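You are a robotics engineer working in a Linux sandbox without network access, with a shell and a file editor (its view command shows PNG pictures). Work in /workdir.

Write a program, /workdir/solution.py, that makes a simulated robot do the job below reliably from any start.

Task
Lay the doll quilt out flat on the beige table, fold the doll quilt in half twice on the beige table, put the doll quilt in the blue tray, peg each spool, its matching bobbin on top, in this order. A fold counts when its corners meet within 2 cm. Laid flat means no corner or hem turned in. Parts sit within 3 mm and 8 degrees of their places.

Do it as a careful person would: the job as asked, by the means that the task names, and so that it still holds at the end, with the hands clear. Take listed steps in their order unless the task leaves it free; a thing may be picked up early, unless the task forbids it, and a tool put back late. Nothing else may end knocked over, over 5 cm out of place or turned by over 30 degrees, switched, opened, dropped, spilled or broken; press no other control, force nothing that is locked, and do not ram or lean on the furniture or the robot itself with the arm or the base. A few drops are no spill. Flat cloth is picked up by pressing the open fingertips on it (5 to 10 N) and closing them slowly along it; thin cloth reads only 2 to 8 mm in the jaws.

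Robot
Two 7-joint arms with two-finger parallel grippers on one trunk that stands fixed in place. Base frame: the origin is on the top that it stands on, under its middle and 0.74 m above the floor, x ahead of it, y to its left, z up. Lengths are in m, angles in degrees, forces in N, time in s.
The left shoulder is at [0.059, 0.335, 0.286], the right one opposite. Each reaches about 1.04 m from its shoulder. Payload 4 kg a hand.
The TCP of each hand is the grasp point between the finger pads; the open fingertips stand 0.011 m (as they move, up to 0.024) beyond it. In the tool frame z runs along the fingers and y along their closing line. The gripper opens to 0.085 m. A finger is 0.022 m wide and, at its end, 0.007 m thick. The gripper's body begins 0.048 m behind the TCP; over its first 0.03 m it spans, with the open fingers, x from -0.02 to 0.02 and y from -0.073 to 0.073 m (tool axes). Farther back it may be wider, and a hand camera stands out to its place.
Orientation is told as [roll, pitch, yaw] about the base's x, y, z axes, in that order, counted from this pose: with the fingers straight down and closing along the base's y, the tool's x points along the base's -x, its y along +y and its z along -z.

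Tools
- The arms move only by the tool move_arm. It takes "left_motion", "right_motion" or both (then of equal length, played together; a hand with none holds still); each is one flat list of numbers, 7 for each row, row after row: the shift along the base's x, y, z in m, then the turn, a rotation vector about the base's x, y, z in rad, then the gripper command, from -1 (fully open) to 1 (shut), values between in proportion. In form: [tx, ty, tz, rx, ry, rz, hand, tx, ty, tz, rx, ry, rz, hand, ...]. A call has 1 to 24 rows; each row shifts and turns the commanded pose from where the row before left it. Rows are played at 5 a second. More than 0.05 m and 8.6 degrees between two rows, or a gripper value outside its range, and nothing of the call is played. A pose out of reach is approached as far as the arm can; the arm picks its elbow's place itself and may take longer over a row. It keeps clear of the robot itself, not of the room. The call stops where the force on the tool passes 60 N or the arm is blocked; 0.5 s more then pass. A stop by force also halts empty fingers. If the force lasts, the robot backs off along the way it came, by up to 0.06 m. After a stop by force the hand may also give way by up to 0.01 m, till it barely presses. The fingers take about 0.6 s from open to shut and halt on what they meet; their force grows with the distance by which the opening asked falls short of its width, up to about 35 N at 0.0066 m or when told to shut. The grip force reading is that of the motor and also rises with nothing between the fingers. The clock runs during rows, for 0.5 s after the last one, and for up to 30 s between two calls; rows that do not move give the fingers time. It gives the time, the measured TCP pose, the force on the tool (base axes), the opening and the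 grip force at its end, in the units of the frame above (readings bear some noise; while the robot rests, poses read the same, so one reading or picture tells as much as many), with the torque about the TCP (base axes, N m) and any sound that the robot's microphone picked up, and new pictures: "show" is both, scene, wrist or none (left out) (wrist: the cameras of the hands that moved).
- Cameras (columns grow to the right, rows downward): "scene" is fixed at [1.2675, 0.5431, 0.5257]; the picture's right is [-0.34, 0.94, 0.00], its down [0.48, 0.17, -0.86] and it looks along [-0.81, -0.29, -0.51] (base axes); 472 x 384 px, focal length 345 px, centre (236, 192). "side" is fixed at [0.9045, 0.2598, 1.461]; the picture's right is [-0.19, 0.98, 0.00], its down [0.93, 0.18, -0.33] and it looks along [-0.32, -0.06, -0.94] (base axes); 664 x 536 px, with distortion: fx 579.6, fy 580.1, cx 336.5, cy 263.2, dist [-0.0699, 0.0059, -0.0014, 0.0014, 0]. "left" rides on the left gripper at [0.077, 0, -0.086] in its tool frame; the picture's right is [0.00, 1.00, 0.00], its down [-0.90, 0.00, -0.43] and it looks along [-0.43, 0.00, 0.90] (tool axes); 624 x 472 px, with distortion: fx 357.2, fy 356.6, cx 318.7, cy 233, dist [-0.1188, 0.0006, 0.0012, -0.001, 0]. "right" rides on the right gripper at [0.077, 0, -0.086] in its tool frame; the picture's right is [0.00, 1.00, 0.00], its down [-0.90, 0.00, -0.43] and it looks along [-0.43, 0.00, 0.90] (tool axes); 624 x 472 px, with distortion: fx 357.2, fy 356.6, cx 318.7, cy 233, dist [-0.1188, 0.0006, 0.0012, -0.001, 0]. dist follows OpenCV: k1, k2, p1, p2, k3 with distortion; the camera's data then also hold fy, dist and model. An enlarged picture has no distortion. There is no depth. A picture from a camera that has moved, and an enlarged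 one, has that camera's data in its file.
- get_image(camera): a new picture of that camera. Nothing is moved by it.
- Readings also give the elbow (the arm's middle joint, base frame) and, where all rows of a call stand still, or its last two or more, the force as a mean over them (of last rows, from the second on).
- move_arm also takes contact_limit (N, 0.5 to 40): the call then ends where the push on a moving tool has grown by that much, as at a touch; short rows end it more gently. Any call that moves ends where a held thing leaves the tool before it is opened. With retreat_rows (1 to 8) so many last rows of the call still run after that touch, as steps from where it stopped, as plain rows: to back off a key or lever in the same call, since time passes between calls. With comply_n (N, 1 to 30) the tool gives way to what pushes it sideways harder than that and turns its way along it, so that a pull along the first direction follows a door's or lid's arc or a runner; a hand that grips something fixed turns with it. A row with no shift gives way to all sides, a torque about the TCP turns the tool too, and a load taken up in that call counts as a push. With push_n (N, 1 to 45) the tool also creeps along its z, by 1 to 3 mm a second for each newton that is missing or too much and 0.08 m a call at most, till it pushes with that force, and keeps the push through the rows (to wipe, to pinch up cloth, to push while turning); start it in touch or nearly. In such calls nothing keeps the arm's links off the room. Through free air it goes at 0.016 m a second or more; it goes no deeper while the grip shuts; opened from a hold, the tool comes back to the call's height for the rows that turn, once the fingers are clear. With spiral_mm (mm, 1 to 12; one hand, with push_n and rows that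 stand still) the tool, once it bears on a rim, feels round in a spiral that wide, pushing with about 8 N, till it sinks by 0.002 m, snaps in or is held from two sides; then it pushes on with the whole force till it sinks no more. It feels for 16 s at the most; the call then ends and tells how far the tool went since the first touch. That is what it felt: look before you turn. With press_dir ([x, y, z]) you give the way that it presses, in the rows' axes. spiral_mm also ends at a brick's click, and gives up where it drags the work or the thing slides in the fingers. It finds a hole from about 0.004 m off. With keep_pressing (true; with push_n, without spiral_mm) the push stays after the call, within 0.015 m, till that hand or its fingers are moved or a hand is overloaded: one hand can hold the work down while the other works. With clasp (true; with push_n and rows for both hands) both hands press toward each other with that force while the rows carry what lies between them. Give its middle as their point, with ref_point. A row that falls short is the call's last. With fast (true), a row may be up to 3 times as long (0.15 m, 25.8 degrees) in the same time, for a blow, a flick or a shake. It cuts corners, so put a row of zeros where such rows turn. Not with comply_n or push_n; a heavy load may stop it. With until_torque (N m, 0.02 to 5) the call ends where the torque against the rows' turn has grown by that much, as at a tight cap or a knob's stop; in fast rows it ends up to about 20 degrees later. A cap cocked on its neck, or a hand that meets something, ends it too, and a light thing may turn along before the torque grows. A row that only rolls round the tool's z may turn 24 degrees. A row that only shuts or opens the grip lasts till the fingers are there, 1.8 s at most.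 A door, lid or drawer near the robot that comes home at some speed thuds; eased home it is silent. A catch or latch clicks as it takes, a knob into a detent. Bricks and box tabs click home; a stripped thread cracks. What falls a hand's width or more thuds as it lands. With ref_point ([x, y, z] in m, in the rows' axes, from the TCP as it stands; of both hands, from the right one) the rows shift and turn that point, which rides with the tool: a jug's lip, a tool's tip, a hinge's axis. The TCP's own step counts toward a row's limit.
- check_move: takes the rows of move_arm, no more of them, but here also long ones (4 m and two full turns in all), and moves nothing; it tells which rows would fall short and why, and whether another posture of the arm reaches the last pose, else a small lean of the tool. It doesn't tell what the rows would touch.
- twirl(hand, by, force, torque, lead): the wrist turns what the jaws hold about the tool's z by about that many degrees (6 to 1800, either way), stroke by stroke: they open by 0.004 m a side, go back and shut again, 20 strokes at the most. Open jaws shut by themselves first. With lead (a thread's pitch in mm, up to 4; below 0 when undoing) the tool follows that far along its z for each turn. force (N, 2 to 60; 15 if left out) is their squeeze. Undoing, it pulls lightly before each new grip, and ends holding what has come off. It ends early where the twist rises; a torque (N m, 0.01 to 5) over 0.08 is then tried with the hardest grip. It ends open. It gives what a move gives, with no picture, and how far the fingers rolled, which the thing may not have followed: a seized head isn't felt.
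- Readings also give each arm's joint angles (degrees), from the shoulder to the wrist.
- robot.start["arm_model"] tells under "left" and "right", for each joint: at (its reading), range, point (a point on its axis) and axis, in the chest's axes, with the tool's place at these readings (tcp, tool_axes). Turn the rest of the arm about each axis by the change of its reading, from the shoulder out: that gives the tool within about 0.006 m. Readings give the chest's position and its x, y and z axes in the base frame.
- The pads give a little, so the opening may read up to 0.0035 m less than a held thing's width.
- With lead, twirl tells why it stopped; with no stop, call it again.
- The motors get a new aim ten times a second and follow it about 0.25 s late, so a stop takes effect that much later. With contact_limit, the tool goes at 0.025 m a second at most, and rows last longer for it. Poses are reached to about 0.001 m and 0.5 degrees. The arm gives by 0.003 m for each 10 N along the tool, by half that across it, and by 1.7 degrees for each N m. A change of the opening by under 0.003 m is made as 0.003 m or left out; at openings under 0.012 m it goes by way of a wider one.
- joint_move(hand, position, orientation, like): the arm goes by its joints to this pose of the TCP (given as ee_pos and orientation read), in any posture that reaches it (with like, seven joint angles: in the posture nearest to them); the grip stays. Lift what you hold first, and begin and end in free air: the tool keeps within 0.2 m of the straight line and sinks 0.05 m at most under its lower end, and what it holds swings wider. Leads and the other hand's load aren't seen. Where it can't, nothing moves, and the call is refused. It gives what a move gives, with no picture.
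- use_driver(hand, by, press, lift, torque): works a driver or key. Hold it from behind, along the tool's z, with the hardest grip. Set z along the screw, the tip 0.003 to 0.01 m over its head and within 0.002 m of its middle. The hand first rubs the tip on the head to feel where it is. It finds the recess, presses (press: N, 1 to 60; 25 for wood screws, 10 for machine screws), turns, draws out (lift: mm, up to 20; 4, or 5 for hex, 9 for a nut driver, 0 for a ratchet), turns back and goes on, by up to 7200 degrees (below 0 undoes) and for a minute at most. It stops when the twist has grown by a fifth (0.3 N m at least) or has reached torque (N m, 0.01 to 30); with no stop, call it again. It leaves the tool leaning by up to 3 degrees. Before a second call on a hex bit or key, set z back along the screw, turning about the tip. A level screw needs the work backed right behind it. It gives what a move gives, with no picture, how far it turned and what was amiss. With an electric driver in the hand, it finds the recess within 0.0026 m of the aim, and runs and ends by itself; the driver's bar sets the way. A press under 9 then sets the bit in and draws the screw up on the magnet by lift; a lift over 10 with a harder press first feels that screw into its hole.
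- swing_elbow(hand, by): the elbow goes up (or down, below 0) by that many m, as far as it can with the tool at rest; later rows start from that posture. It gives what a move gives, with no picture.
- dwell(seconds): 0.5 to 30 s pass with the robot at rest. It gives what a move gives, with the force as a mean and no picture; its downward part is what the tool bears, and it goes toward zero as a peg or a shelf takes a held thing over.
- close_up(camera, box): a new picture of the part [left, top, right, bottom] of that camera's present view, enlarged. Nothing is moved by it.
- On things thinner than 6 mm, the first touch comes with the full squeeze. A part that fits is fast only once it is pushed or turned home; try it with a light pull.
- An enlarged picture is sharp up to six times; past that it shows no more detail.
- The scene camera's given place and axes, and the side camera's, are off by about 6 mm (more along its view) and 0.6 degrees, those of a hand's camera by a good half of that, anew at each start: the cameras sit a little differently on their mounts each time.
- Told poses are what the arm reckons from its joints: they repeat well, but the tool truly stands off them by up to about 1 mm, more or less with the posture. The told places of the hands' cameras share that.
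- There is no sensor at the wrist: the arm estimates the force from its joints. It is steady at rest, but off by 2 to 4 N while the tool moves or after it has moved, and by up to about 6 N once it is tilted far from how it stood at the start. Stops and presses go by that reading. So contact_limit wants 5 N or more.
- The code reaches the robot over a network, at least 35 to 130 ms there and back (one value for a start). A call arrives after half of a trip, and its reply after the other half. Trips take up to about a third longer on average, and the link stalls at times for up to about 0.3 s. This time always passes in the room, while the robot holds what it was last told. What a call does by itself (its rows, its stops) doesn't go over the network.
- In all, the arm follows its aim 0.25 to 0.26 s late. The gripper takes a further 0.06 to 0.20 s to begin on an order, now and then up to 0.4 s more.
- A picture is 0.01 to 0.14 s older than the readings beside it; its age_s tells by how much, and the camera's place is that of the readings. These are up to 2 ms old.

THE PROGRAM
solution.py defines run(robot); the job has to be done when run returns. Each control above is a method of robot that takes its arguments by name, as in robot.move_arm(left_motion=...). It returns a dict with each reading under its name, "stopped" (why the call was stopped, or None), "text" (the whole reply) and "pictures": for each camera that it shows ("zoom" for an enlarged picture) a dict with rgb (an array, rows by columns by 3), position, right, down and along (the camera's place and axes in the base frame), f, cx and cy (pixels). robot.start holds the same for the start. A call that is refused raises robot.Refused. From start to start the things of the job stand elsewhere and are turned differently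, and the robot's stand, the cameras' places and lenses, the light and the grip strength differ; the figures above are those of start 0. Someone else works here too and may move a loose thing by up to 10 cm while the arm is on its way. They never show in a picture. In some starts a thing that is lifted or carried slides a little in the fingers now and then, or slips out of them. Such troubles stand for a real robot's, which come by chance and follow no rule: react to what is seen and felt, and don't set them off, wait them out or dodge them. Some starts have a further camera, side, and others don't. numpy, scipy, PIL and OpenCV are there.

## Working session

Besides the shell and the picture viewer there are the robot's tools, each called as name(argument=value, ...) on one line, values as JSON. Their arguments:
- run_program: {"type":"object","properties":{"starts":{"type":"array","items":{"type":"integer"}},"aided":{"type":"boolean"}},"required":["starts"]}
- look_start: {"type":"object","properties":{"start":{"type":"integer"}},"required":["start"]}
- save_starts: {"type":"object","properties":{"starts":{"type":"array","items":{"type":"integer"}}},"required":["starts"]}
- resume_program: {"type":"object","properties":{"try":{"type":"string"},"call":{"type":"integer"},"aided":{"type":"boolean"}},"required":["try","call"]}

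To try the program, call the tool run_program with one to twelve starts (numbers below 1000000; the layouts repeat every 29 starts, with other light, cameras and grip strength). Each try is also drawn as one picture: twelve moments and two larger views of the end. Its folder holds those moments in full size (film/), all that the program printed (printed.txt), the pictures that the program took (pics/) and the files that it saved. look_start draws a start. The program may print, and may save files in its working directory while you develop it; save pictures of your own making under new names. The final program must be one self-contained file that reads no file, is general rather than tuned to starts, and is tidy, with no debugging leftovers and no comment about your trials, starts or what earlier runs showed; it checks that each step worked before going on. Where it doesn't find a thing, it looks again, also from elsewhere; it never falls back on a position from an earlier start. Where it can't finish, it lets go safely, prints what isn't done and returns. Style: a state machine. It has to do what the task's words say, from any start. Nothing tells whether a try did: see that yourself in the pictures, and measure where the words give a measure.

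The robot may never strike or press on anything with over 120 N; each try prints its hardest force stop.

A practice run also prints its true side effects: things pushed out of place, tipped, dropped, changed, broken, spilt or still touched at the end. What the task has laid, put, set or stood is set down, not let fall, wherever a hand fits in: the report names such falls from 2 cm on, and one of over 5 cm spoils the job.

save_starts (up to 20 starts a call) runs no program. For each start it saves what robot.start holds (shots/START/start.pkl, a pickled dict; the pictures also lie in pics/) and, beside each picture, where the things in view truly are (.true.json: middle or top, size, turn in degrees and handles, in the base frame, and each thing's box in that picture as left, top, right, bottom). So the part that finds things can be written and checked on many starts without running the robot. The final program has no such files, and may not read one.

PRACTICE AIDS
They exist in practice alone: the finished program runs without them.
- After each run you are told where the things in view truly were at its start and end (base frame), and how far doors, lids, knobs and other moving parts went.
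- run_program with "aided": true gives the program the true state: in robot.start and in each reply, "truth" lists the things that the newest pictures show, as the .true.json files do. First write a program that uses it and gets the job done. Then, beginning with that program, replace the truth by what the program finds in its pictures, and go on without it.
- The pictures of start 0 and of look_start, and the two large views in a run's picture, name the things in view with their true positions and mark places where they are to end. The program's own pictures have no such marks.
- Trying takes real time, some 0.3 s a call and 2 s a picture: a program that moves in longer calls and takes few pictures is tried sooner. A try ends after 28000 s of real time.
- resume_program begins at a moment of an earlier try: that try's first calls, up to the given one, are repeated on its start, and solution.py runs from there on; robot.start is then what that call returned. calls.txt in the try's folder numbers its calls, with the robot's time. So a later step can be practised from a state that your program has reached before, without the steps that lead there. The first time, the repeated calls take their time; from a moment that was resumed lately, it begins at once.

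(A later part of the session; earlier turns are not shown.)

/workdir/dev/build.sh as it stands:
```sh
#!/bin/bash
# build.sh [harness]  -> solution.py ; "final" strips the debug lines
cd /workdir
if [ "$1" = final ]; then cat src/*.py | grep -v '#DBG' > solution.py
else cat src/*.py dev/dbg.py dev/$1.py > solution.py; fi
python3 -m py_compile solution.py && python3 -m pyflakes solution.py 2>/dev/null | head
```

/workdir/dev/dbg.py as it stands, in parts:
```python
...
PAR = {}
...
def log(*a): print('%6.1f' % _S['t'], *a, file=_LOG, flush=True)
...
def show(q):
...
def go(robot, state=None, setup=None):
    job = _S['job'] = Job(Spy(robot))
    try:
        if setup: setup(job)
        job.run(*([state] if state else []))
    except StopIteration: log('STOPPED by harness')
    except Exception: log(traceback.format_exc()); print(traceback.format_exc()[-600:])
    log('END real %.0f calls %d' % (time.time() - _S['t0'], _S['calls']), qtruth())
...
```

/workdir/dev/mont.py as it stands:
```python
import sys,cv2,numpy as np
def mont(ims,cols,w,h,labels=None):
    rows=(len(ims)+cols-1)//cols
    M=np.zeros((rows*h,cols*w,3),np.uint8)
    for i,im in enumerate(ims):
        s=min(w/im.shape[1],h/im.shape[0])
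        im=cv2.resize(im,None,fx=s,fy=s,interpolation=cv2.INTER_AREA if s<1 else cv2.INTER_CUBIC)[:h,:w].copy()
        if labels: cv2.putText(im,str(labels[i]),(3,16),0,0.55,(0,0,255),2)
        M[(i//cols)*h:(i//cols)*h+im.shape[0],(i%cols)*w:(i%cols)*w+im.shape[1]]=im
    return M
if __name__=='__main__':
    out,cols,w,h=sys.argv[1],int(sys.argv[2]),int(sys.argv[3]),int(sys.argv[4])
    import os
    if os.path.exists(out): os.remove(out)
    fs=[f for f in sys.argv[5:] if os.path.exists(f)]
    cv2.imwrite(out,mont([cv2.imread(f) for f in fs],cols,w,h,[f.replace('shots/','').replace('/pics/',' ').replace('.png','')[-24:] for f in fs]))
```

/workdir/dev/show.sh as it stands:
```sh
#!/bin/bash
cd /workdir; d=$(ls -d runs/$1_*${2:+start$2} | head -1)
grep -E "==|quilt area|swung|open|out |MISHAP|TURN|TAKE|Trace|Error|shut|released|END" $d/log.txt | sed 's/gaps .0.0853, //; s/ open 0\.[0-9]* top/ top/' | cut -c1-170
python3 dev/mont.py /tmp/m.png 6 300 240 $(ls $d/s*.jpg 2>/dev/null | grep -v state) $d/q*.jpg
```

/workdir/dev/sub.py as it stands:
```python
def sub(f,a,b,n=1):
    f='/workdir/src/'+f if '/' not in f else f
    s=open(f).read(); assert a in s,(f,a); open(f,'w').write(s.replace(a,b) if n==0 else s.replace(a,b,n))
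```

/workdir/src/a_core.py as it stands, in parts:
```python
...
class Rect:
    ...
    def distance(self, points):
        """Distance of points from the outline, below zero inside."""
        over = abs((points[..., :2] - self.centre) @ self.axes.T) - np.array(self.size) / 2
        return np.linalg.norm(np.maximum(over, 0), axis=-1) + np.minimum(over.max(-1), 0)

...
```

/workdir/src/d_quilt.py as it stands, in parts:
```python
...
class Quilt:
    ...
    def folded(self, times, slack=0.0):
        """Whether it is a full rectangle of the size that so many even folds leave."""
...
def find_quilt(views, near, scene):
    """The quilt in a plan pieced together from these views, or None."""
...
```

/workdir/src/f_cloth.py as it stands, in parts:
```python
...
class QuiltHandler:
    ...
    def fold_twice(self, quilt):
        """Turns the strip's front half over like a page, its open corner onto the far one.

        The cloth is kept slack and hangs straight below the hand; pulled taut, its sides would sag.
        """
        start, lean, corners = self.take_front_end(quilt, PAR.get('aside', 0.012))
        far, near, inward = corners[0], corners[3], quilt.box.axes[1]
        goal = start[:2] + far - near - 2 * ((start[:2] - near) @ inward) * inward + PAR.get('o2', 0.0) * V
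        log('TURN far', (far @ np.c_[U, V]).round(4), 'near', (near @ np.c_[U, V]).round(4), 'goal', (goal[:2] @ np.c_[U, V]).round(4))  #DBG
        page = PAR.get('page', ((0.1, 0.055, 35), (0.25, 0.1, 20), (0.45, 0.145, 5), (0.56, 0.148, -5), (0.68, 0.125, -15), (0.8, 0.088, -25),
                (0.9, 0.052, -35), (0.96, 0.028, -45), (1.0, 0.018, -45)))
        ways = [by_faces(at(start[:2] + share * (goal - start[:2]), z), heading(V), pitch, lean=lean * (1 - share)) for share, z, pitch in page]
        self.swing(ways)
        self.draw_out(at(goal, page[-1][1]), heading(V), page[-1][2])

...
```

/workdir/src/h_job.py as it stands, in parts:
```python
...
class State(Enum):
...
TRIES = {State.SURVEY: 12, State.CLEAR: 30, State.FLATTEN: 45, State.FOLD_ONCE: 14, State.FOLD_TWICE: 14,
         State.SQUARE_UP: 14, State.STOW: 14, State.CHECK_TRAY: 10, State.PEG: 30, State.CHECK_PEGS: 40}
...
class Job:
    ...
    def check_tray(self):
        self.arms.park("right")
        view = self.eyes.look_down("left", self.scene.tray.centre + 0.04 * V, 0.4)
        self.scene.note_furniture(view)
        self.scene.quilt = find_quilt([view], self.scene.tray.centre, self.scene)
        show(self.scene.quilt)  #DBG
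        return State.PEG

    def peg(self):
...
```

```bash
cd /workdir && dev/show.sh 069
```

```text
 174.8 == FOLD_TWICE  real 7 calls 0 j3 [-5.2, 20.9] elbow v 0.139
 181.4 quilt area 0.488 flat False box [0.1682 0.3365] 45.0 hem 0.67 Q [(430, -431, 1), (431, -437, 1), (435, -104, 6), (421, -103, 1)] top 0.017 pair 15 all 335
 189.5    touch 0.0853] R [351.0, -359.0] 12 Q [(431, -432, 1), (432, -438, 1), (435, -104, 6), (421, -103, 1)] top 0.017 pair 15 all 335
 191.5    slid 0.0853] R [351.0, -422.0] 12 Q [(430, -485, -14), (431, -491, -16), (437, -167, 6), (424, -162, 1)] top 0.017 pair 15 all 330
 192.4 TAKE lean 0 lane 0.353 edge u 0.356 end v -0.497
 196.5    under 0.0853] R [356.0, -465.0] 9 Q [(431, -484, -15), (431, -491, -16), (437, -167, 6), (424, -162, 1)] top 0.017 pair 15 all 329
 202.0    shut 0.002] R [355.0, -491.0] 29 Q [(426, -496, 4), (426, -501, 4), (437, -167, 6), (424, -162, 1)] top 0.028 pair 15 all 339
 202.0 TURN far [ 0.4321 -0.1658] near [ 0.4335 -0.4971] goal [ 0.3538 -0.1888]
 206.9    swung 0.002] R [354.0, -172.0] 35 Q [(427, -180, 25), (428, -163, 16), (436, -166, 4), (424, -162, 1)] top 0.033 pair 19 all 30
 208.1    open 0.0258] R [354.0, -181.0] 44 Q [(428, -177, 15), (426, -162, 12), (436, -166, 5), (424, -162, 1)] top 0.033 pair 16 all 21
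 210.2    out 0.0258] R [353.0, -140.0] 115 Q [(428, -175, 11), (429, -161, 8), (436, -166, 3), (424, -162, 1)] top 0.019 pair 14 all 17
 210.2 == SQUARE_UP  real 123 calls 16 j3 [30.4, 12.2] elbow v 0.089
 213.1 quilt area 0.249 flat False box [0.1685 0.1704] 44.6 hem 0.53 Q [(428, -175, 11), (429, -161, 8), (436, -166, 3), (424, -162, 1)] top 0.019 pair 14 all 17
 221.8    touch 0.0853] R [352.0, -252.0] 13 Q [(428, -175, 12), (429, -161, 8), (438, -166, 3), (424, -162, 1)] top 0.019 pair 15 all 17
 225.6    slid 0.0853] R [350.0, -421.0] 13 Q [(426, -344, 12), (428, -330, 8), (436, -335, 3), (423, -331, 1)] top 0.018 pair 15 all 18
 226.5 TAKE lean 0 lane 0.353 edge u 0.35 end v -0.4969
 230.6    under 0.0853] R [349.0, -465.0] 10 Q [(426, -344, 11), (428, -330, 8), (436, -335, 3), (423, -331, 1)] top 0.016 pair 15 all 17
 236.7    shut 0.0027] R [350.0, -492.0] 30 Q [(428, -344, 11), (428, -330, 8), (436, -335, 3), (423, -331, 1)] top 0.029 pair 14 all 17
 240.2    swung 0.0027] R [349.0, -348.0] 245 Q [(421, -325, 81), (429, -333, 72), (429, -339, 71), (420, -351, 71)] top 0.240 pair 14 all 27
 245.3    swung 0.0027] R [351.0, -448.0] 31 Q [(431, -297, 10), (430, -284, 8), (432, -285, 3), (426, -291, 1)] top 0.028 pair 12 all 14
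 246.5    open 0.0258] R [350.0, -439.0] 40 Q [(431, -297, 10), (430, -284, 8), (432, -285, 3), (426, -291, 1)] top 0.028 pair 12 all 14
 249.2    out 0.0258] R [351.0, -479.0] 112 Q [(431, -297, 10), (430, -284, 8), (432, -285, 3), (426, -291, 1)] top 0.014 pair 12 all 14
 249.2 == STOW  real 296 calls 32 j3 [30.3, -19.4] elbow v 0.089
 257.8 quilt area 0.255 flat False box [0.1693 0.1742] 45.5 hem 0.53 Q [(431, -297, 10), (430, -284, 8), (432, -285, 3), (426, -291, 1)] top 0.014 pair 12 all 14
 265.8    touch 0.0853] R [350.0, -381.0] 14 Q [(431, -297, 10), (430, -284, 8), (432, -285, 3), (426, -291, 1)] top 0.013 pair 12 all 14
 267.3    slid 0.0853] R [350.0, -422.0] 13 Q [(432, -339, 10), (431, -325, 8), (433, -325, 3), (426, -332, 1)] top 0.013 pair 13 all 15
 268.4 TAKE lean 0 lane 0.351 edge u 0.351 end v -0.4964
 272.2    under 0.0853] R [351.0, -465.0] 9 Q [(433, -338, 10), (431, -325, 8), (433, -325, 3), (426, -332, 1)] top 0.013 pair 13 all 15
 277.8    shut 0.0027] R [351.0, -490.0] 29 Q [(432, -339, 10), (431, -325, 8), (433, -326, 3), (426, -333, 1)] top 0.025 pair 12 all 15
 280.5    swung 0.0027] R [351.0, -347.0] 246 Q [(429, -339, 81), (429, -343, 69), (429, -348, 68), (422, -354, 71)] top 0.241 pair 13 all 19
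 283.7    swung 0.0027] R [-47.0, -239.0] 236 Q [(-57, -164, 73), (-52, -169, 58), (-46, -170, 57), (-42, -177, 59)] top 0.231 pair 17 all 24
 287.2    swung 0.0027] R [155.0, -303.0] 56 Q [(46, -185, 14), (34, -181, 12), (35, -180, 7), (38, -185, 5)] top 0.051 pair 12 all 14
 288.4    open 0.0258] R [143.0, -299.0] 62 Q [(46, -185, 14), (34, -181, 12), (35, -179, 7), (38, -185, 5)] top 0.047 pair 12 all 14
 290.1    out 0.0258] R [182.0, -310.0] 132 Q [(46, -185, 14), (34, -181, 12), (35, -180, 7), (38, -185, 5)] top 0.017 pair 12 all 14
 290.1 == CHECK_TRAY  real 457 calls 52 j3 [30.3, -28.2] elbow v 0.089
 298.0 quilt area 0.263 flat False box [0.1768 0.172 ] 28.4 hem 0.53 Q [(46, -185, 14), (34, -181, 12), (35, -180, 7), (38, -185, 5)] top 0.017 pair 12 all 14
 303.7 END real 474 calls 56 Q [(46, -185, 14), (34, -181, 12), (35, -180, 7), (38, -185, 5)] top 0.017 pair 12 all 14
```

View /tmp/m.png

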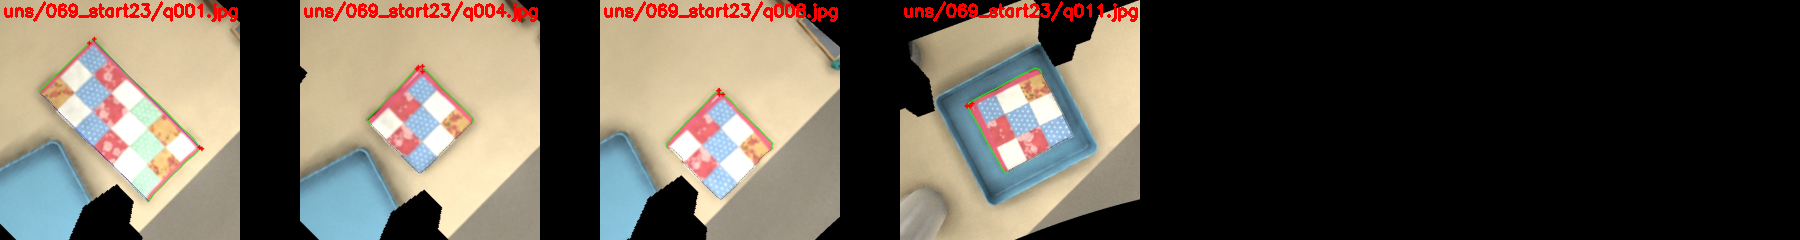

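```bash
cd /workdir && python3 - <<'EOF'
exec(open('dev/sub.py').read())
f='src/h_job.py'
sub(f,'''        self.scene.quilt = find_quilt([view], self.scene.tray.centre, self.scene)
        show(self.scene.quilt)  #DBG
        return State.PEG
''','''        quilt = self.scene.quilt = find_quilt([view], self.scene.tray.centre, self.scene)
        show(quilt)  #DBG
        inside = quilt is not None and self.scene.tray.distance(quilt.outline).max() < -0.008
        log('inside', quilt and self.scene.tray.distance(quilt.outline).max().round(3), quilt and quilt.folded(2, slack=0.005))  #DBG
        if PAR.get('noredo'): return State.PEG  #DBG
        return State.PEG if inside and quilt.folded(2, slack=0.005) else State.FLATTEN
''')
sub('src/f_cloth.py',"PAR.get('aside', 0.012)","PAR.get('aside', 0.004)")
EOF
cat > dev/r_all.py <<'EOF'

def run(robot):
    TRIES.update({State.FLATTEN: 22, State.FOLD_ONCE: 2, State.FOLD_TWICE: 3, State.SQUARE_UP: 3, State.STOW: 3, State.PEG: 8, State.CHECK_PEGS: 8})
    PAR.update(slack=0.012, noredo=1)
    go(robot)
EOF
dev/build.sh r_all
```

```text
(no output)
```

run_program(starts=[29,30,31,32,33,34,35,36,37,38,39,40], aided=true)

```text
start 29: the program ran to its end; ended at 798 s after 377 calls; force stops 0; side effects: none; picture: runs/070_start29/film.png
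truly, at the start (base frame, m): doll quilt middle [0.53, 0.477, 0.019], its own corners [[0.569, 0.499, 0.003], [0.582, 0.421, 0.001], [0.423, 0.541, 0.001], [0.497, 0.623, 0.001]], 26% lying open; beige table top [0.172, 0.082, 0.0], turned 45.0 degrees; basket top [0.26, -0.167, 0.004], turned 35.0 degrees; peg stand middle [0.693, 0.369, 0.042], turned 70.0 degrees; teal quilting spool middle [0.627, 0.167, 0.022], turned -77.0 degrees; teal bobbin middle [0.885, 0.338, 0.006], turned -5.0 degrees; orange quilting spool middle [0.774, 0.284, 0.03], turned 47.0 degrees; orange bobbin middle [0.785, 0.217, 0.014], turned 47.0 degrees; blue tray middle [0.26, -0.167, 0.02], turned 35.0 degrees
truly, at the end (base frame, m): doll quilt middle [0.493, 0.05, 0.016], its own corners [[0.426, 0.023, 0.001], [0.439, 0.094, 0.013], [0.627, 0.208, 0.004], [0.42, -0.033, 0.037]], 22% lying open; beige table top [0.172, 0.082, 0.0], turned 45.0 degrees; basket top [0.26, -0.167, 0.004], turned 35.0 degrees; peg stand middle [0.693, 0.369, 0.042], turned 70.0 degrees; teal quilting spool middle [0.72, 0.221, 0.03], turned -71.0 degrees; teal bobbin middle [0.885, 0.338, 0.006], turned -5.0 degrees; orange quilting spool middle [0.774, 0.284, 0.03], turned 47.0 degrees; orange bobbin middle [0.785, 0.217, 0.014], turned 47.0 degrees; blue tray middle [0.26, -0.167, 0.02], turned 35.0 degrees
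lay the quilt out flat: the right hand has no cloth
Not done: lay the quilt out flat; fold the quilt in half; fold the quilt in half again; bring the folded quilt's corners together; put the quilt in the tray; see that the quilt lies folded in the tray; peg the spools and bobbins; see that the spools and bobbins sit on their pegs

start 30: the program ran to its end; ended at 673 s after 330 calls; force stops 0; side effects: none; picture: runs/070_start30/film.png
truly, at the start (base frame, m): doll quilt middle [0.49, 0.496, 0.022], its own corners [[0.538, 0.517, 0.001], [0.542, 0.433, 0.001], [0.38, 0.54, 0.001], [0.505, 0.637, 0.002]], 27% lying open; beige table top [0.172, 0.082, 0.0], turned 45.0 degrees; basket top [0.22, -0.191, 0.004], turned 35.0 degrees; peg stand middle [0.665, 0.346, 0.042], turned 39.0 degrees; teal quilting spool middle [0.917, 0.311, 0.022], turned 156.0 degrees; teal bobbin middle [0.698, 0.194, 0.014], turned 106.0 degrees; orange quilting spool middle [0.767, 0.275, 0.03], turned 52.0 degrees; orange bobbin middle [0.783, 0.209, 0.014], turned 52.0 degrees; blue tray middle [0.22, -0.191, 0.02], turned 35.0 degrees
truly, at the end (base frame, m): doll quilt middle [0.234, -0.184, 0.012], its own corners [[0.139, -0.147, 0.014], [0.177, -0.152, 0.005], [0.114, -0.179, 0.007], [0.124, -0.194, 0.005]], 26% lying open; beige table top [0.172, 0.082, 0.0], turned 45.0 degrees; basket top [0.22, -0.191, 0.004], turned 35.0 degrees; peg stand middle [0.664, 0.344, 0.042], turned 37.0 degrees; teal quilting spool middle [0.692, 0.364, 0.043], turned -170.0 degrees; teal bobbin middle [0.692, 0.364, 0.071], turned 133.0 degrees; orange quilting spool middle [0.638, 0.323, 0.043], turned 67.0 degrees; orange bobbin middle [0.637, 0.323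, 0.071], turned 69.0 degrees; blue tray middle [0.22, -0.191, 0.02], turned 35.0 degrees

start 31: the program ran to its end; ended at 438 s after 247 calls; force stops 0; side effects: none; picture: runs/070_start31/film.png
truly, at the start (base frame, m): doll quilt middle [0.535, 0.447, 0.016], its own corners [[0.569, 0.455, 0.006], [0.591, 0.393, 0.001], [0.407, 0.473, 0.008], [0.51, 0.605, 0.002]], 31% lying open; beige table top [0.172, 0.082, 0.0], turned 45.0 degrees; basket top [0.236, -0.164, 0.004], turned 22.0 degrees; peg stand middle [0.696, 0.374, 0.042], turned 57.0 degrees; teal quilting spool middle [0.895, 0.327, 0.022], turned -23.0 degrees; teal bobbin middle [0.633, 0.239, 0.006], turned -6.0 degrees; orange quilting spool middle [0.782, 0.276, 0.03], turned 39.0 degrees; orange bobbin middle [0.784, 0.207, 0.014], turned 39.0 degrees; blue tray middle [0.236, -0.164, 0.02], turned 22.0 degrees
truly, at the end (base frame, m): doll quilt middle [0.246, -0.158, 0.009], its own corners [[0.146, -0.119, 0.015], [0.14, -0.123, 0.009], [0.152, -0.141, 0.005], [0.17, -0.166, 0.005]], 26% lying open; beige table top [0.172, 0.082, 0.0], turned 45.0 degrees; basket top [0.236, -0.164, 0.004], turned 22.0 degrees; peg stand middle [0.694, 0.374, 0.042], turned 57.0 degrees; teal quilting spool middle [0.712, 0.402, 0.043], turned 29.0 degrees; teal bobbin middle [0.713, 0.402, 0.071], turned 9.0 degrees; orange quilting spool middle [0.675, 0.346, 0.043], turned 54.0 degrees; orange bobbin middle [0.676, 0.346, 0.071], turned 51.0 degrees; blue tray middle [0.236, -0.164, 0.02], turned 22.0 degrees
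peg the spools and bobbins: the teal spool isn't under the hand

start 32: the program ran to its end; ended at 628 s after 316 calls; force stops 0; side effects: none; picture: runs/070_start32/film.png
truly, at the start (base frame, m): doll quilt middle [0.556, 0.447, 0.018], its own corners [[0.602, 0.45, 0.001], [0.617, 0.371, 0.001], [0.421, 0.398, 0.001], [0.503, 0.602, 0.001]], 33% lying open; beige table top [0.172, 0.082, 0.0], turned 45.0 degrees; basket top [0.268, -0.142, 0.004], turned 47.0 degrees; peg stand middle [0.683, 0.322, 0.042], turned 47.0 degrees; teal quilting spool middle [0.73, 0.183, 0.03], turned 53.0 degrees; teal bobbin middle [0.792, 0.423, 0.006], turned -108.0 degrees; orange quilting spool middle [0.779, 0.28, 0.03], turned 44.0 degrees; orange bobbin middle [0.786, 0.212, 0.014], turned 44.0 degrees; blue tray middle [0.268, -0.142, 0.02], turned 47.0 degrees
truly, at the end (base frame, m): doll quilt middle [0.286, -0.122, 0.013], its own corners [[0.183, -0.123, 0.005], [0.175, -0.13, 0.006], [0.174, -0.13, 0.007], [0.185, -0.135, 0.01]], 24% lying open; beige table top [0.172, 0.082, 0.0], turned 45.0 degrees; basket top [0.268, -0.142, 0.004], turned 47.0 degrees; peg stand middle [0.698, 0.371, 0.042], turned 56.0 degrees; teal quilting spool middle [0.717, 0.4, 0.043], turned 83.0 degrees; teal bobbin middle [0.717, 0.399, 0.071], turned -108.0 degrees; orange quilting spool middle [0.679, 0.343, 0.043], turned 50.0 degrees; orange bobbin middle [0.679, 0.343, 0.071], turned 53.0 degrees; blue tray middle [0.268, -0.142, 0.02], turned 47.0 degrees
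lay the quilt out flat: the right hand has no cloth

start 33: the program ran to its end; ended at 669 s after 331 calls; force stops 0; side effects: none; picture: runs/070_start33/film.png
truly, at the start (base frame, m): doll quilt middle [0.54, 0.442, 0.02], its own corners [[0.581, 0.455, 0.001], [0.582, 0.329, 0.001], [0.417, 0.462, 0.004], [0.532, 0.6, 0.001]], 31% lying open; beige table top [0.172, 0.082, 0.0], turned 45.0 degrees; basket top [0.224, -0.158, 0.004], turned 43.0 degrees; peg stand middle [0.658, 0.334, 0.042], turned 38.0 degrees; teal quilting spool middle [0.842, 0.289, 0.03], turned -169.0 degrees; teal bobbin middle [0.632, 0.051, 0.006], turned 83.0 degrees; orange quilting spool middle [0.773, 0.288, 0.03], turned 44.0 degrees; orange bobbin middle [0.781, 0.22, 0.014], turned 44.0 degrees; blue tray middle [0.224, -0.158, 0.02], turned 43.0 degrees
truly, at the end (base frame, m): doll quilt middle [0.235, -0.153, 0.012], its own corners [[0.159, -0.187, 0.006], [0.13, -0.145, 0.005], [0.126, -0.145, 0.005], [0.169, -0.175, 0.005]], 23% lying open; beige table top [0.172, 0.082, 0.0], turned 45.0 degrees; basket top [0.224, -0.158, 0.004], turned 43.0 degrees; peg stand middle [0.654, 0.332, 0.042], turned 39.0 degrees; teal quilting spool middle [0.681, 0.353, 0.043], turned -145.0 degrees; teal bobbin middle [0.681, 0.353, 0.071], turned 110.0 degrees; orange quilting spool middle [0.628, 0.31, 0.043], turned 46.0 degrees; orange bobbin middle [0.628, 0.31, 0.071], turned 51.0 degrees; blue tray middle [0.224, -0.158, 0.02], turned 43.0 degrees

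start 34: the program ran to its end; ended at 269 s after 129 calls; force stops 0; side effects: none; picture: runs/070_start34/film.png
truly, at the start (base frame, m): doll quilt middle [0.518, 0.475, 0.017], its own corners [[0.559, 0.481, 0.001], [0.547, 0.397, 0.001], [0.402, 0.548, 0.001], [0.576, 0.619, 0.002]], 29% lying open; beige table top [0.172, 0.082, 0.0], turned 45.0 degrees; basket top [0.269, -0.157, 0.004], turned 45.0 degrees; peg stand middle [0.685, 0.319, 0.042], turned 40.0 degrees; teal quilting spool middle [0.717, 0.188, 0.03], turned 56.0 degrees; teal bobbin middle [0.655, 0.472, 0.006], turned 141.0 degrees; orange quilting spool middle [0.776, 0.282, 0.03], turned 45.0 degrees; orange bobbin middle [0.784, 0.214, 0.014], turned 45.0 degrees; blue tray middle [0.269, -0.157, 0.02], turned 45.0 degrees
truly, at the end (base frame, m): doll quilt middle [0.422, 0.219, 0.006], its own corners [[0.415, 0.419, 0.001], [0.243, 0.201, 0.001], [0.448, 0.005, 0.012], [0.507, 0.148, 0.006]], 61% lying open; beige table top [0.172, 0.082, 0.0], turned 45.0 degrees; basket top [0.269, -0.157, 0.004], turned 45.0 degrees; peg stand middle [0.685, 0.319, 0.042], turned 40.0 degrees; teal quilting spool middle [0.717, 0.188, 0.03], turned 56.0 degrees; teal bobbin middle [0.655, 0.472, 0.006], turned 141.0 degrees; orange quilting spool middle [0.776, 0.282, 0.03], turned 45.0 degrees; orange bobbin middle [0.784, 0.214, 0.014], turned 45.0 degrees; blue tray middle [0.269, -0.157, 0.02], turned 45.0 degrees; peg stand parts board middle [0.78, 0.249, 0.004], turned 45.0 degrees
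t hand): the arm was blocked (upper arm on something outside); the commanded pose is now the measured one
lay the quilt out flat: stopped in row 2 (left hand): the arm was blocked (upper arm on something outside); the commanded pose is now the measured one
lay the quilt out flat: stopped in row 2 (left hand): the arm was blocked (upper arm on something outside); the commanded pose is now the measured one
lay the quilt out flat: stopped in row 2 (left hand): the arm was blocked (upper arm on something outside); the commanded pose is now the measured one
lay the quilt out flat: stopped in row 2 (left hand): the arm was blocked (upper arm on something outside); the commanded pose is now the measured one
lay the quilt out flat: stopped in row 2 (left hand): the arm was blocked (upper arm on something outside); the commanded pose is now the measured one
lay the quilt out flat: stopped in row 2 (left hand): the arm was blocked (upper arm on something outside); the commanded pose is now the measured one
lay the quilt out flat: stopped in row 2 (left hand): the arm was blocked (upper arm on something outside); the commanded pose is now the measured one
lay the quilt out flat: stopped in row 2 (left hand): the arm was blocked (upper arm on something outside); the commanded pose is now the measured one
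lay the quilt out flat: stopped in row 2 (left hand): the arm was blocked (upper arm on something outside); the commanded pose is now the measured one
lay the quilt out flat: stopped in row 2 (left hand): the arm was blocked (upper arm on something outside); the commanded pose is now the measured one
lay the quilt out flat: stopped in row 2 (left hand): the arm was blocked (upper arm on something outside); the commanded pose is now the measured one
lay the quilt out flat: stopped in row 2 (left hand): the arm was blocked (upper arm on something outside); the commanded pose is now the measured one
lay the quilt out flat: stopped in row 2 (left hand): the arm was blocked (upper arm on something outside); the commanded pose is now the measured one
lay the quilt out flat: stopped in row 2 (left hand): the arm was blocked (upper arm on something outside); the commanded pose is now the measured one
Not done: lay the quilt out flat; fold the quilt in half; fold the quilt in half again; bring the folded quilt's corners together; put the quilt in the tray; see that the quilt lies folded in the tray; peg the spools and bobbins; see that the spools and bobbins sit on their pegs

start 35: the program ran to its end; ended at 572 s after 308 calls; force stops 0; side effects: dq top is still touched; picture: runs/070_start35/film.png
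truly, at the start (base frame, m): doll quilt middle [0.589, 0.515, 0.021], its own corners [[0.622, 0.528, 0.001], [0.616, 0.432, 0.001], [0.449, 0.504, 0.001], [0.593, 0.672, 0.001]], 30% lying open; beige table top [0.172, 0.082, 0.0], turned 45.0 degrees; basket top [0.228, -0.183, 0.004], turned 59.0 degrees; peg stand middle [0.653, 0.353, 0.042], turned 42.0 degrees; teal quilting spool middle [0.755, 0.406, 0.022], turned -101.0 degrees; teal bobbin middle [0.497, 0.252, 0.006], turned 105.0 degrees; orange quilting spool middle [0.779, 0.289, 0.03], turned 45.0 degrees; orange bobbin middle [0.787, 0.221, 0.014], turned 45.0 degrees; blue tray middle [0.228, -0.183, 0.02], turned 59.0 degrees
truly, at the end (base frame, m): doll quilt middle [0.432, 0.541, 0.096], its own corners [[0.381, 0.434, 0.006], [0.546, 0.506, 0.011], [0.425, 0.613, 0.085], [0.47, 0.577, 0.101]], 18% lying open; beige table top [0.172, 0.082, 0.0], turned 45.0 degrees; basket top [0.228, -0.183, 0.004], turned 59.0 degrees; peg stand middle [0.652, 0.354, 0.042], turned 41.0 degrees; teal quilting spool middle [0.755, 0.406, 0.022], turned -101.0 degrees; teal bobbin middle [0.517, 0.443, 0.006], turned -158.0 degrees; orange quilting spool middle [0.779, 0.289, 0.03], turned 45.0 degrees; orange bobbin middle [0.787, 0.221, 0.014], turned 45.0 degrees; blue tray middle [0.228, -0.183, 0.02], turned 59.0 degrees
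lay the quilt out flat: stopped in row 11 (left hand): the held thing left the tool; the commanded pose is now the measured one
lay the quilt out flat: the right hand falls short
lay the quilt out flat: the right hand falls short
lay the quilt out flat: the right hand falls short
lay the quilt out flat: the right hand falls short
Not done: lay the quilt out flat; fold the quilt in half; fold the quilt in half again; bring the folded quilt's corners together; put the quilt in the tray; see that the quilt lies folded in the tray; peg the spools and bobbins; see that the spools and bobbins sit on their pegs

start 36: the program ran to its end; ended at 552 s after 279 calls; force stops 0; side effects: none; picture: runs/070_start36/film.png
truly, at the start (base frame, m): doll quilt middle [0.512, 0.44, 0.022], its own corners [[0.539, 0.43, 0.005], [0.549, 0.35, 0.001], [0.412, 0.477, 0.001], [0.537, 0.59, 0.001]], 28% lying open; beige table top [0.172, 0.082, 0.0], turned 45.0 degrees; basket top [0.238, -0.106, 0.004], turned 60.0 degrees; peg stand middle [0.673, 0.329, 0.042], turned 56.0 degrees; teal quilting spool middle [0.821, 0.175, 0.022], turned -26.0 degrees; teal bobbin middle [0.678, 0.473, 0.006], turned -171.0 degrees; orange quilting spool middle [0.779, 0.289, 0.03], turned 45.0 degrees; orange bobbin middle [0.787, 0.221, 0.014], turned 45.0 degrees; blue tray middle [0.238, -0.106, 0.02], turned 60.0 degrees
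truly, at the end (base frame, m): doll quilt middle [0.244, -0.101, 0.007], its own corners [[0.139, -0.142, 0.009], [0.141, -0.138, 0.009], [0.138, -0.132, 0.005], [0.139, -0.143, 0.008]], 27% lying open; beige table top [0.172, 0.082, 0.0], turned 45.0 degrees; basket top [0.234, -0.109, 0.004], turned 59.0 degrees; peg stand middle [0.673, 0.329, 0.042], turned 56.0 degrees; teal quilting spool middle [0.692, 0.357, 0.043], turned 37.0 degrees; teal bobbin middle [0.692, 0.357, 0.071], turned 179.0 degrees; orange quilting spool middle [0.653, 0.301, 0.043], turned 55.0 degrees; orange bobbin middle [0.653, 0.301, 0.071], turned 51.0 degrees; blue tray middle [0.234, -0.109, 0.02], turned 59.0 degrees

start 37: the program ran to its end; ended at 831 s after 419 calls; force stops 0; side effects: none; picture: runs/070_start37/film.png
truly, at the start (base frame, m): doll quilt middle [0.585, 0.492, 0.021], its own corners [[0.631, 0.51, 0.001], [0.637, 0.38, 0.005], [0.462, 0.483, 0.001], [0.531, 0.645, 0.002]], 29% lying open; beige table top [0.172, 0.082, 0.0], turned 45.0 degrees; basket top [0.227, -0.147, 0.004], turned 41.0 degrees; peg stand middle [0.653, 0.343, 0.042], turned 30.0 degrees; teal quilting spool middle [0.733, 0.193, 0.03], turned -8.0 degrees; teal bobbin middle [0.64, 0.072, 0.006], turned 116.0 degrees; orange quilting spool middle [0.778, 0.298, 0.03], turned 45.0 degrees; orange bobbin middle [0.787, 0.23, 0.014], turned 45.0 degrees; blue tray middle [0.227, -0.147, 0.02], turned 41.0 degrees
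truly, at the end (base frame, m): doll quilt middle [0.239, -0.138, 0.009], its own corners [[0.124, -0.137, 0.005], [0.125, -0.135, 0.005], [0.127, -0.125, 0.008], [0.137, -0.146, 0.005]], 26% lying open; beige table top [0.172, 0.082, 0.0], turned 45.0 degrees; basket top [0.227, -0.147, 0.004], turned 41.0 degrees; peg stand middle [0.653, 0.343, 0.042], turned 30.0 degrees; teal quilting spool middle [0.682, 0.361, 0.043], turned 6.0 degrees; teal bobbin middle [0.682, 0.361, 0.071], turned 144.0 degrees; orange quilting spool middle [0.623, 0.327, 0.043], turned 48.0 degrees; orange bobbin middle [0.623, 0.327, 0.071], turned 53.0 degrees; blue tray middle [0.227, -0.147, 0.02], turned 41.0 degrees

start 38: the program ran to its end; ended at 599 s after 298 calls; force stops 0; side effects: none; picture: runs/070_start38/film.png
truly, at the start (base frame, m): doll quilt middle [0.567, 0.51, 0.017], its own corners [[0.605, 0.537, 0.001], [0.624, 0.43, 0.001], [0.422, 0.529, 0.001], [0.551, 0.659, 0.002]], 27% lying open; beige table top [0.172, 0.082, 0.0], turned 45.0 degrees; basket top [0.211, -0.131, 0.004], turned 77.0 degrees; peg stand middle [0.634, 0.337, 0.042], turned 59.0 degrees; teal quilting spool middle [0.751, 0.199, 0.03], turned 72.0 degrees; teal bobbin middle [0.732, 0.279, 0.014], turned 52.0 degrees; orange quilting spool middle [0.778, 0.296, 0.03], turned 48.0 degrees; orange bobbin middle [0.79, 0.229, 0.014], turned 48.0 degrees; blue tray middle [0.211, -0.131, 0.02], turned 77.0 degrees
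truly, at the end (base frame, m): doll quilt middle [0.219, -0.119, 0.007], its own corners [[0.126, -0.176, 0.008], [0.128, -0.187, 0.005], [0.132, -0.187, 0.01], [0.135, -0.186, 0.01]], 28% lying open; beige table top [0.172, 0.082, 0.0], turned 45.0 degrees; basket top [0.211, -0.131, 0.004], turned 77.0 degrees; peg stand middle [0.633, 0.335, 0.042], turned 58.0 degrees; teal quilting spool middle [0.651, 0.364, 0.043], turned 106.0 degrees; teal bobbin middle [0.651, 0.364, 0.071], turned 59.0 degrees; orange quilting spool middle [0.615, 0.307, 0.043], turned 66.0 degrees; orange bobbin middle [0.615, 0.307, 0.071], turned 33.0 degrees; blue tray middle [0.211, -0.131, 0.02], turned 77.0 degrees

start 39: the program ran to its end; ended at 578 s after 304 calls; force stops 0; side effects: none; picture: runs/070_start39/film.png
truly, at the start (base frame, m): doll quilt middle [0.511, 0.469, 0.02], its own corners [[0.557, 0.476, 0.001], [0.53, 0.386, 0.001], [0.4, 0.525, 0.001], [0.517, 0.623, 0.002]], 26% lying open; beige table top [0.172, 0.082, 0.0], turned 45.0 degrees; basket top [0.199, -0.154, 0.004], turned 40.0 degrees; peg stand middle [0.635, 0.337, 0.042], turned 38.0 degrees; teal quilting spool middle [0.738, 0.18, 0.03], turned 142.0 degrees; teal bobbin middle [0.718, 0.247, 0.014], turned 46.0 degrees; orange quilting spool middle [0.774, 0.284, 0.03], turned 40.0 degrees; orange bobbin middle [0.777, 0.215, 0.014], turned 40.0 degrees; blue tray middle [0.199, -0.154, 0.02], turned 40.0 degrees
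truly, at the end (base frame, m): doll quilt middle [0.21, -0.145, 0.008], its own corners [[0.095, -0.143, 0.007], [0.1, -0.139, 0.005], [0.121, -0.164, 0.005], [0.106, -0.145, 0.009]], 26% lying open; beige table top [0.172, 0.082, 0.0], turned 45.0 degrees; basket top [0.199, -0.154, 0.004], turned 40.0 degrees; peg stand middle [0.633, 0.335, 0.042], turned 37.0 degrees; teal quilting spool middle [0.661, 0.355, 0.043], turned 157.0 degrees; teal bobbin middle [0.661, 0.355, 0.071], turned 57.0 degrees; orange quilting spool middle [0.606, 0.315, 0.043], turned 41.0 degrees; orange bobbin middle [0.606, 0.315, 0.071], turned 42.0 degrees; blue tray middle [0.199, -0.154, 0.02], turned 40.0 degrees
lay the quilt out flat: the left hand has no cloth
lay the quilt out flat: the left hand has no cloth
peg the spools and bobbins: the orange bobbin isn't under the hand

start 40: the program ran to its end; ended at 678 s after 327 calls; force stops 0; side effects: none; picture: runs/070_start40/film.png
truly, at the start (base frame, m): doll quilt middle [0.497, 0.504, 0.02], its own corners [[0.552, 0.491, 0.001], [0.49, 0.424, 0.001], [0.424, 0.609, 0.001], [0.573, 0.637, 0.003]], 29% lying open; beige table top [0.172, 0.082, 0.0], turned 45.0 degrees; basket top [0.238, -0.13, 0.004], turned 66.0 degrees; peg stand middle [0.672, 0.348, 0.042], turned 30.0 degrees; teal quilting spool middle [0.513, 0.243, 0.022], turned -133.0 degrees; teal bobbin middle [0.888, 0.345, 0.006], turned 36.0 degrees; orange quilting spool middle [0.779, 0.289, 0.03], turned 45.0 degrees; orange bobbin middle [0.787, 0.221, 0.014], turned 45.0 degrees; blue tray middle [0.238, -0.13, 0.02], turned 66.0 degrees
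truly, at the end (base frame, m): doll quilt middle [0.239, -0.113, 0.01], its own corners [[0.132, -0.155, 0.005], [0.155, -0.152, 0.009], [0.163, -0.16, 0.005], [0.144, -0.152, 0.017]], 26% lying open; beige table top [0.172, 0.082, 0.0], turned 45.0 degrees; basket top [0.238, -0.13, 0.004], turned 66.0 degrees; peg stand middle [0.673, 0.339, 0.042], turned 31.0 degrees; teal quilting spool middle [0.702, 0.356, 0.043], turned -125.0 degrees; teal bobbin middle [0.702, 0.356, 0.071], turned 40.0 degrees; orange quilting spool middle [0.643, 0.321, 0.043], turned 40.0 degrees; orange bobbin middle [0.643, 0.321, 0.071], turned 55.0 degrees; blue tray middle [0.238, -0.13, 0.02], turned 66.0 degrees
peg the spools and bobbins: the teal spool isn't under the hand
peg the spools and bobbins: the teal spool isn't where it was
```

```bash
cd /workdir && dev/fl.sh 070 | cut -c1-900
```

```text
070_start29: SURVEY@0 CLEAR@7 .24 D .18 D .36 L(.232,0.31) .46 L(.279,0.27) .44 L(.268,0.86) .63 D .29 L(.422,0.86) .30 L(.273,0.83) .37 D .22 L(.36,0.35) .26 L(.266,0.65) .38 L(.259,0.96) .42 L(.313,0.96) .40 D .32 L(.245,0.92) .44 L(.282,0.95) .40 D .39 L(.265,0.94) .67 L(.276,0.79) .72 L(.323,0.96) <the right hand has no cloth> .22 D .26 L(.29,0.06) 798.2 END real 2834 calls 377
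070_start30: SURVEY@0 CLEAR@7 .26 D .24 D .22 D .19 D .29 D .37 L(.271,0.74) .34 L(.306,0.32) .32 L(.433,0.61) .36 L(.299,0.93) .62 L(.259,1.0) .78 S .94 W .94F FOLD_ONCE@187 FOLD_TWICE@196 .47 [167x330 54] SQUARE_UP@214 .24 [166x171 41] STOW@230 .24 [159x196 50] CHECK_TRAY@252 .27 [202x175 69] PEG@255 CHECK_PEGS@271 PEG@273 CHECK_PEGS@289 PEG@291 CHECK_PEGS@307 PEG@309 CHECK_PEGS@325 672.8 END real 2057 calls 330
070_start31: SURVEY@0 CLEAR@7 .29 D .27 L(.28,0.01) .48 L(.323,1.0) .73 L(.297,0.95) .83 S .98F FOLD_ONCE@98 FOLD_TWICE@107 .49 [167x338 4] SQUARE_UP@125 .25 [172x170 18] STOW@141 .24 [174x177 55] CHECK_TRAY@163 .25 [177x172 54] PEG@166 CHECK_PEGS@182 PEG@184 CHECK_PEGS@200 PEG@202 <the teal spool isn't under the hand> CHECK_PEGS@224 PEG@226 CHECK_PEGS@242 438.3 END real 1309 calls 247
070_start32: SURVEY@0 CLEAR@7 .32 D .33 D .44 L(.267,1.0) <the right hand has no cloth> .28 D .30 L(.26,0.2) .38 D .36 L(.307,1.0) .74 S .78 L(.331,1.0) .84 S .97F FOLD_ONCE@168 FOLD_TWICE@177 .48 [171x334 18] SQUARE_UP@195 .24 [170x169 15] STOW@211 .22 [158x172 34] CHECK_TRAY@233 .25 [177x168 13] PEG@236 CHECK_PEGS@256 PEG@258 CHECK_PEGS@275 PEG@277 CHECK_PEGS@293 PEG@295 CHECK_PEGS@311 628.0 END real 1762 calls 316
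070_start33: SURVEY@0 CLEAR@6 .30 D .20 D .32 D .43 L(.249,0.02) .38 L(.247,0.0) .37 D .33 D .33 L(.293,0.97) .63 L(.268,1.0) .86 S .95 S .97F FOLD_ONCE@188 FOLD_TWICE@197 .49 [169x335 10] SQUARE_UP@215 .24 [170x168 74] STOW@231 .24 [167x170 54] CHECK_TRAY@253 .24 [174x166 53] PEG@256 CHECK_PEGS@272 PEG@274 CHECK_PEGS@290 PEG@292 CHECK_PEGS@308 PEG@310 CHECK_PEGS@326 669.0 END real 2013 calls 331
070_start34: SURVEY@0 CLEAR@6 .28 D .27 L(.261,0.0) <stopped in row 12 (left hand): the held thing left the tool;> .20 D .20 D .31 L(.244,0.7) .30 L(.311,0.4) .38 L(.278,1.0) ELBOW ELBOW ELBOW ELBOW <stopped in row 2 (left hand): the arm was blocked (upper arm> ELBOW <stopped in row 2 (left hand): the arm was blocked (upper arm> ELBOW <stopped in row 2 (left hand): the arm was blocked (upper arm> ELBOW <stopped in row 2 (left hand): the arm was blocked (upper arm> ELBOW <stopped in row 2 (left hand): the arm was blocked (upper arm> ELBOW <stopped in row 2 (left hand): the arm was blocked (upper arm> ELBOW <stopped in row 2 (left hand): the arm was blocked (upper arm> ELBOW <stopped in row 2 (left hand): the arm was blocked (upper arm> ELBOW <stopped in row 2 (left hand): the arm was blocked (upper arm> ELBOW <stopped in row 2 (left hand): the arm was blocked (upper arm> ELBOW <stopped in
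070_start35: SURVEY@0 CLEAR@7 .28 D .36 L(.28,0.33) .39 L(.254,0.92) .69 L(.285,1.0) .68 L(.239,1.0) .72 L(.305,1.0) .70 L(.28,1.0) .86 S .88 S .88 L(.298,1.0) .82 S .87 L(.272,0.96) .80 S .87 D .38 L(.316,0.03) <stopped in row 11 (left hand): the held thing left the tool;> .33 D .33 L(.274,0.0) .36 L(.249,0.83) <the right hand falls short> <the right hand falls short> <the right hand falls short> <the right hand falls short> 572.4 END real 1817 calls 308
070_start36: SURVEY@0 CLEAR@7 .27 D .21 D .30 D .34 L(.273,0.64) .63 L(.299,0.95) .77 S .79 L(.33,1.0) .85 S .98F FOLD_ONCE@135 FOLD_TWICE@144 .49 [169x336 5] SQUARE_UP@162 .24 [168x169 10] STOW@179 .24 [167x171 10] CHECK_TRAY@201 .26 [178x174 11] PEG@204 CHECK_PEGS@220 PEG@222 CHECK_PEGS@238 PEG@240 CHECK_PEGS@256 PEG@258 CHECK_PEGS@274 552.4 END real 1624 calls 279
070_start37: SURVEY@0 CLEAR@7 .28 D .25 L(.236,0.88) .24 L(.246,0.77) .22 D .33 D .32 L(.258,0.03) .38 L(.313,0.11) .61 D .36 L(.334,0.1) .41 L(.299,0.08) .31 D .34 L(.246,0.01) .44 L(.28,0.8) .61 L(.272,1.0) .82 S .97F FOLD_ONCE@276 FOLD_TWICE@285 .49 [168x338 10] SQUARE_UP@303 .24 [171x168 38] STOW@319 .25 [173x169 44] CHECK_TRAY@341 .26 [178x176 23] PEG@344 CHECK_PEGS@360 PEG@362 CHECK_PEGS@378 PEG@380 CHECK_PEGS@396 PEG@398 CHECK_PEGS@414 831.2 END real 2587 calls 419
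070_start38: SURVEY@0 CLEAR@7 .26 D .27 D .28 D .33 D .47 L(.286,0.63) .76 S .85 L(.333,1.0) .76 S .78 L(.321,1.0) .87 S .98F FOLD_ONCE@156 FOLD_TWICE@165 .49 [168x339 5] SQUARE_UP@183 .24 [168x168 12] STOW@200 .24 [167x174 18] CHECK_TRAY@220 .26 [178x178 14] PEG@223 CHECK_PEGS@239 PEG@241 CHECK_PEGS@257 PEG@259 CHECK_PEGS@275 PEG@277 CHECK_PEGS@293 598.5 END real 1608 calls 298
070_start39: SURVEY@0 CLEAR@7 .25 D .29 L(.284,0.06) <the left hand has no cloth> .27 D .34 L(.296,0.19) <the left hand has no cloth> .33 L(.303,0.06) .38 D .31 L(.263,1.0) .68 L(.294,1.0) .88 S .97 W .96F FOLD_ONCE@155 FOLD_TWICE@164 .49 [168x340 22] SQUARE_UP@182 .24 [169x171 116] STOW@198 .23 [166x170 19] CHECK_TRAY@220 .25 [176x174 33] PEG@223 CHECK_PEGS@239 PEG@241 <the orange bobbin isn't under the hand> CHECK_PEGS@263 PEG@265 CHECK_PEGS@281 PEG@283 CHECK_PEGS@299 577.5 END real 1669 calls 304
070_start40: SURVEY@0 CLEAR@7 .27 D .28 D .25 D .30 D .41 L(.297,0.06) .47 L(.333,1.0) .83 S .90 S .94 W .93 W .86 L(.285,1.0) .84 S .96F FOLD_ONCE@175 FOLD_TWICE@184 .49 [168x339 25] SQUARE_UP@200 .24 [170x167 106] STOW@216 .23 [162x171 39] CHECK_TRAY@236 .25 [178x169 31] PEG@239 CHECK_PEGS@255 PEG@257 CHECK_PEGS@273 PEG@275 <the teal spool isn't under the hand> <the teal spool isn't where it was> CHECK_PEGS@303 PEG@305 CHECK_PEGS@322 678.2 END real 1929 calls 327
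```

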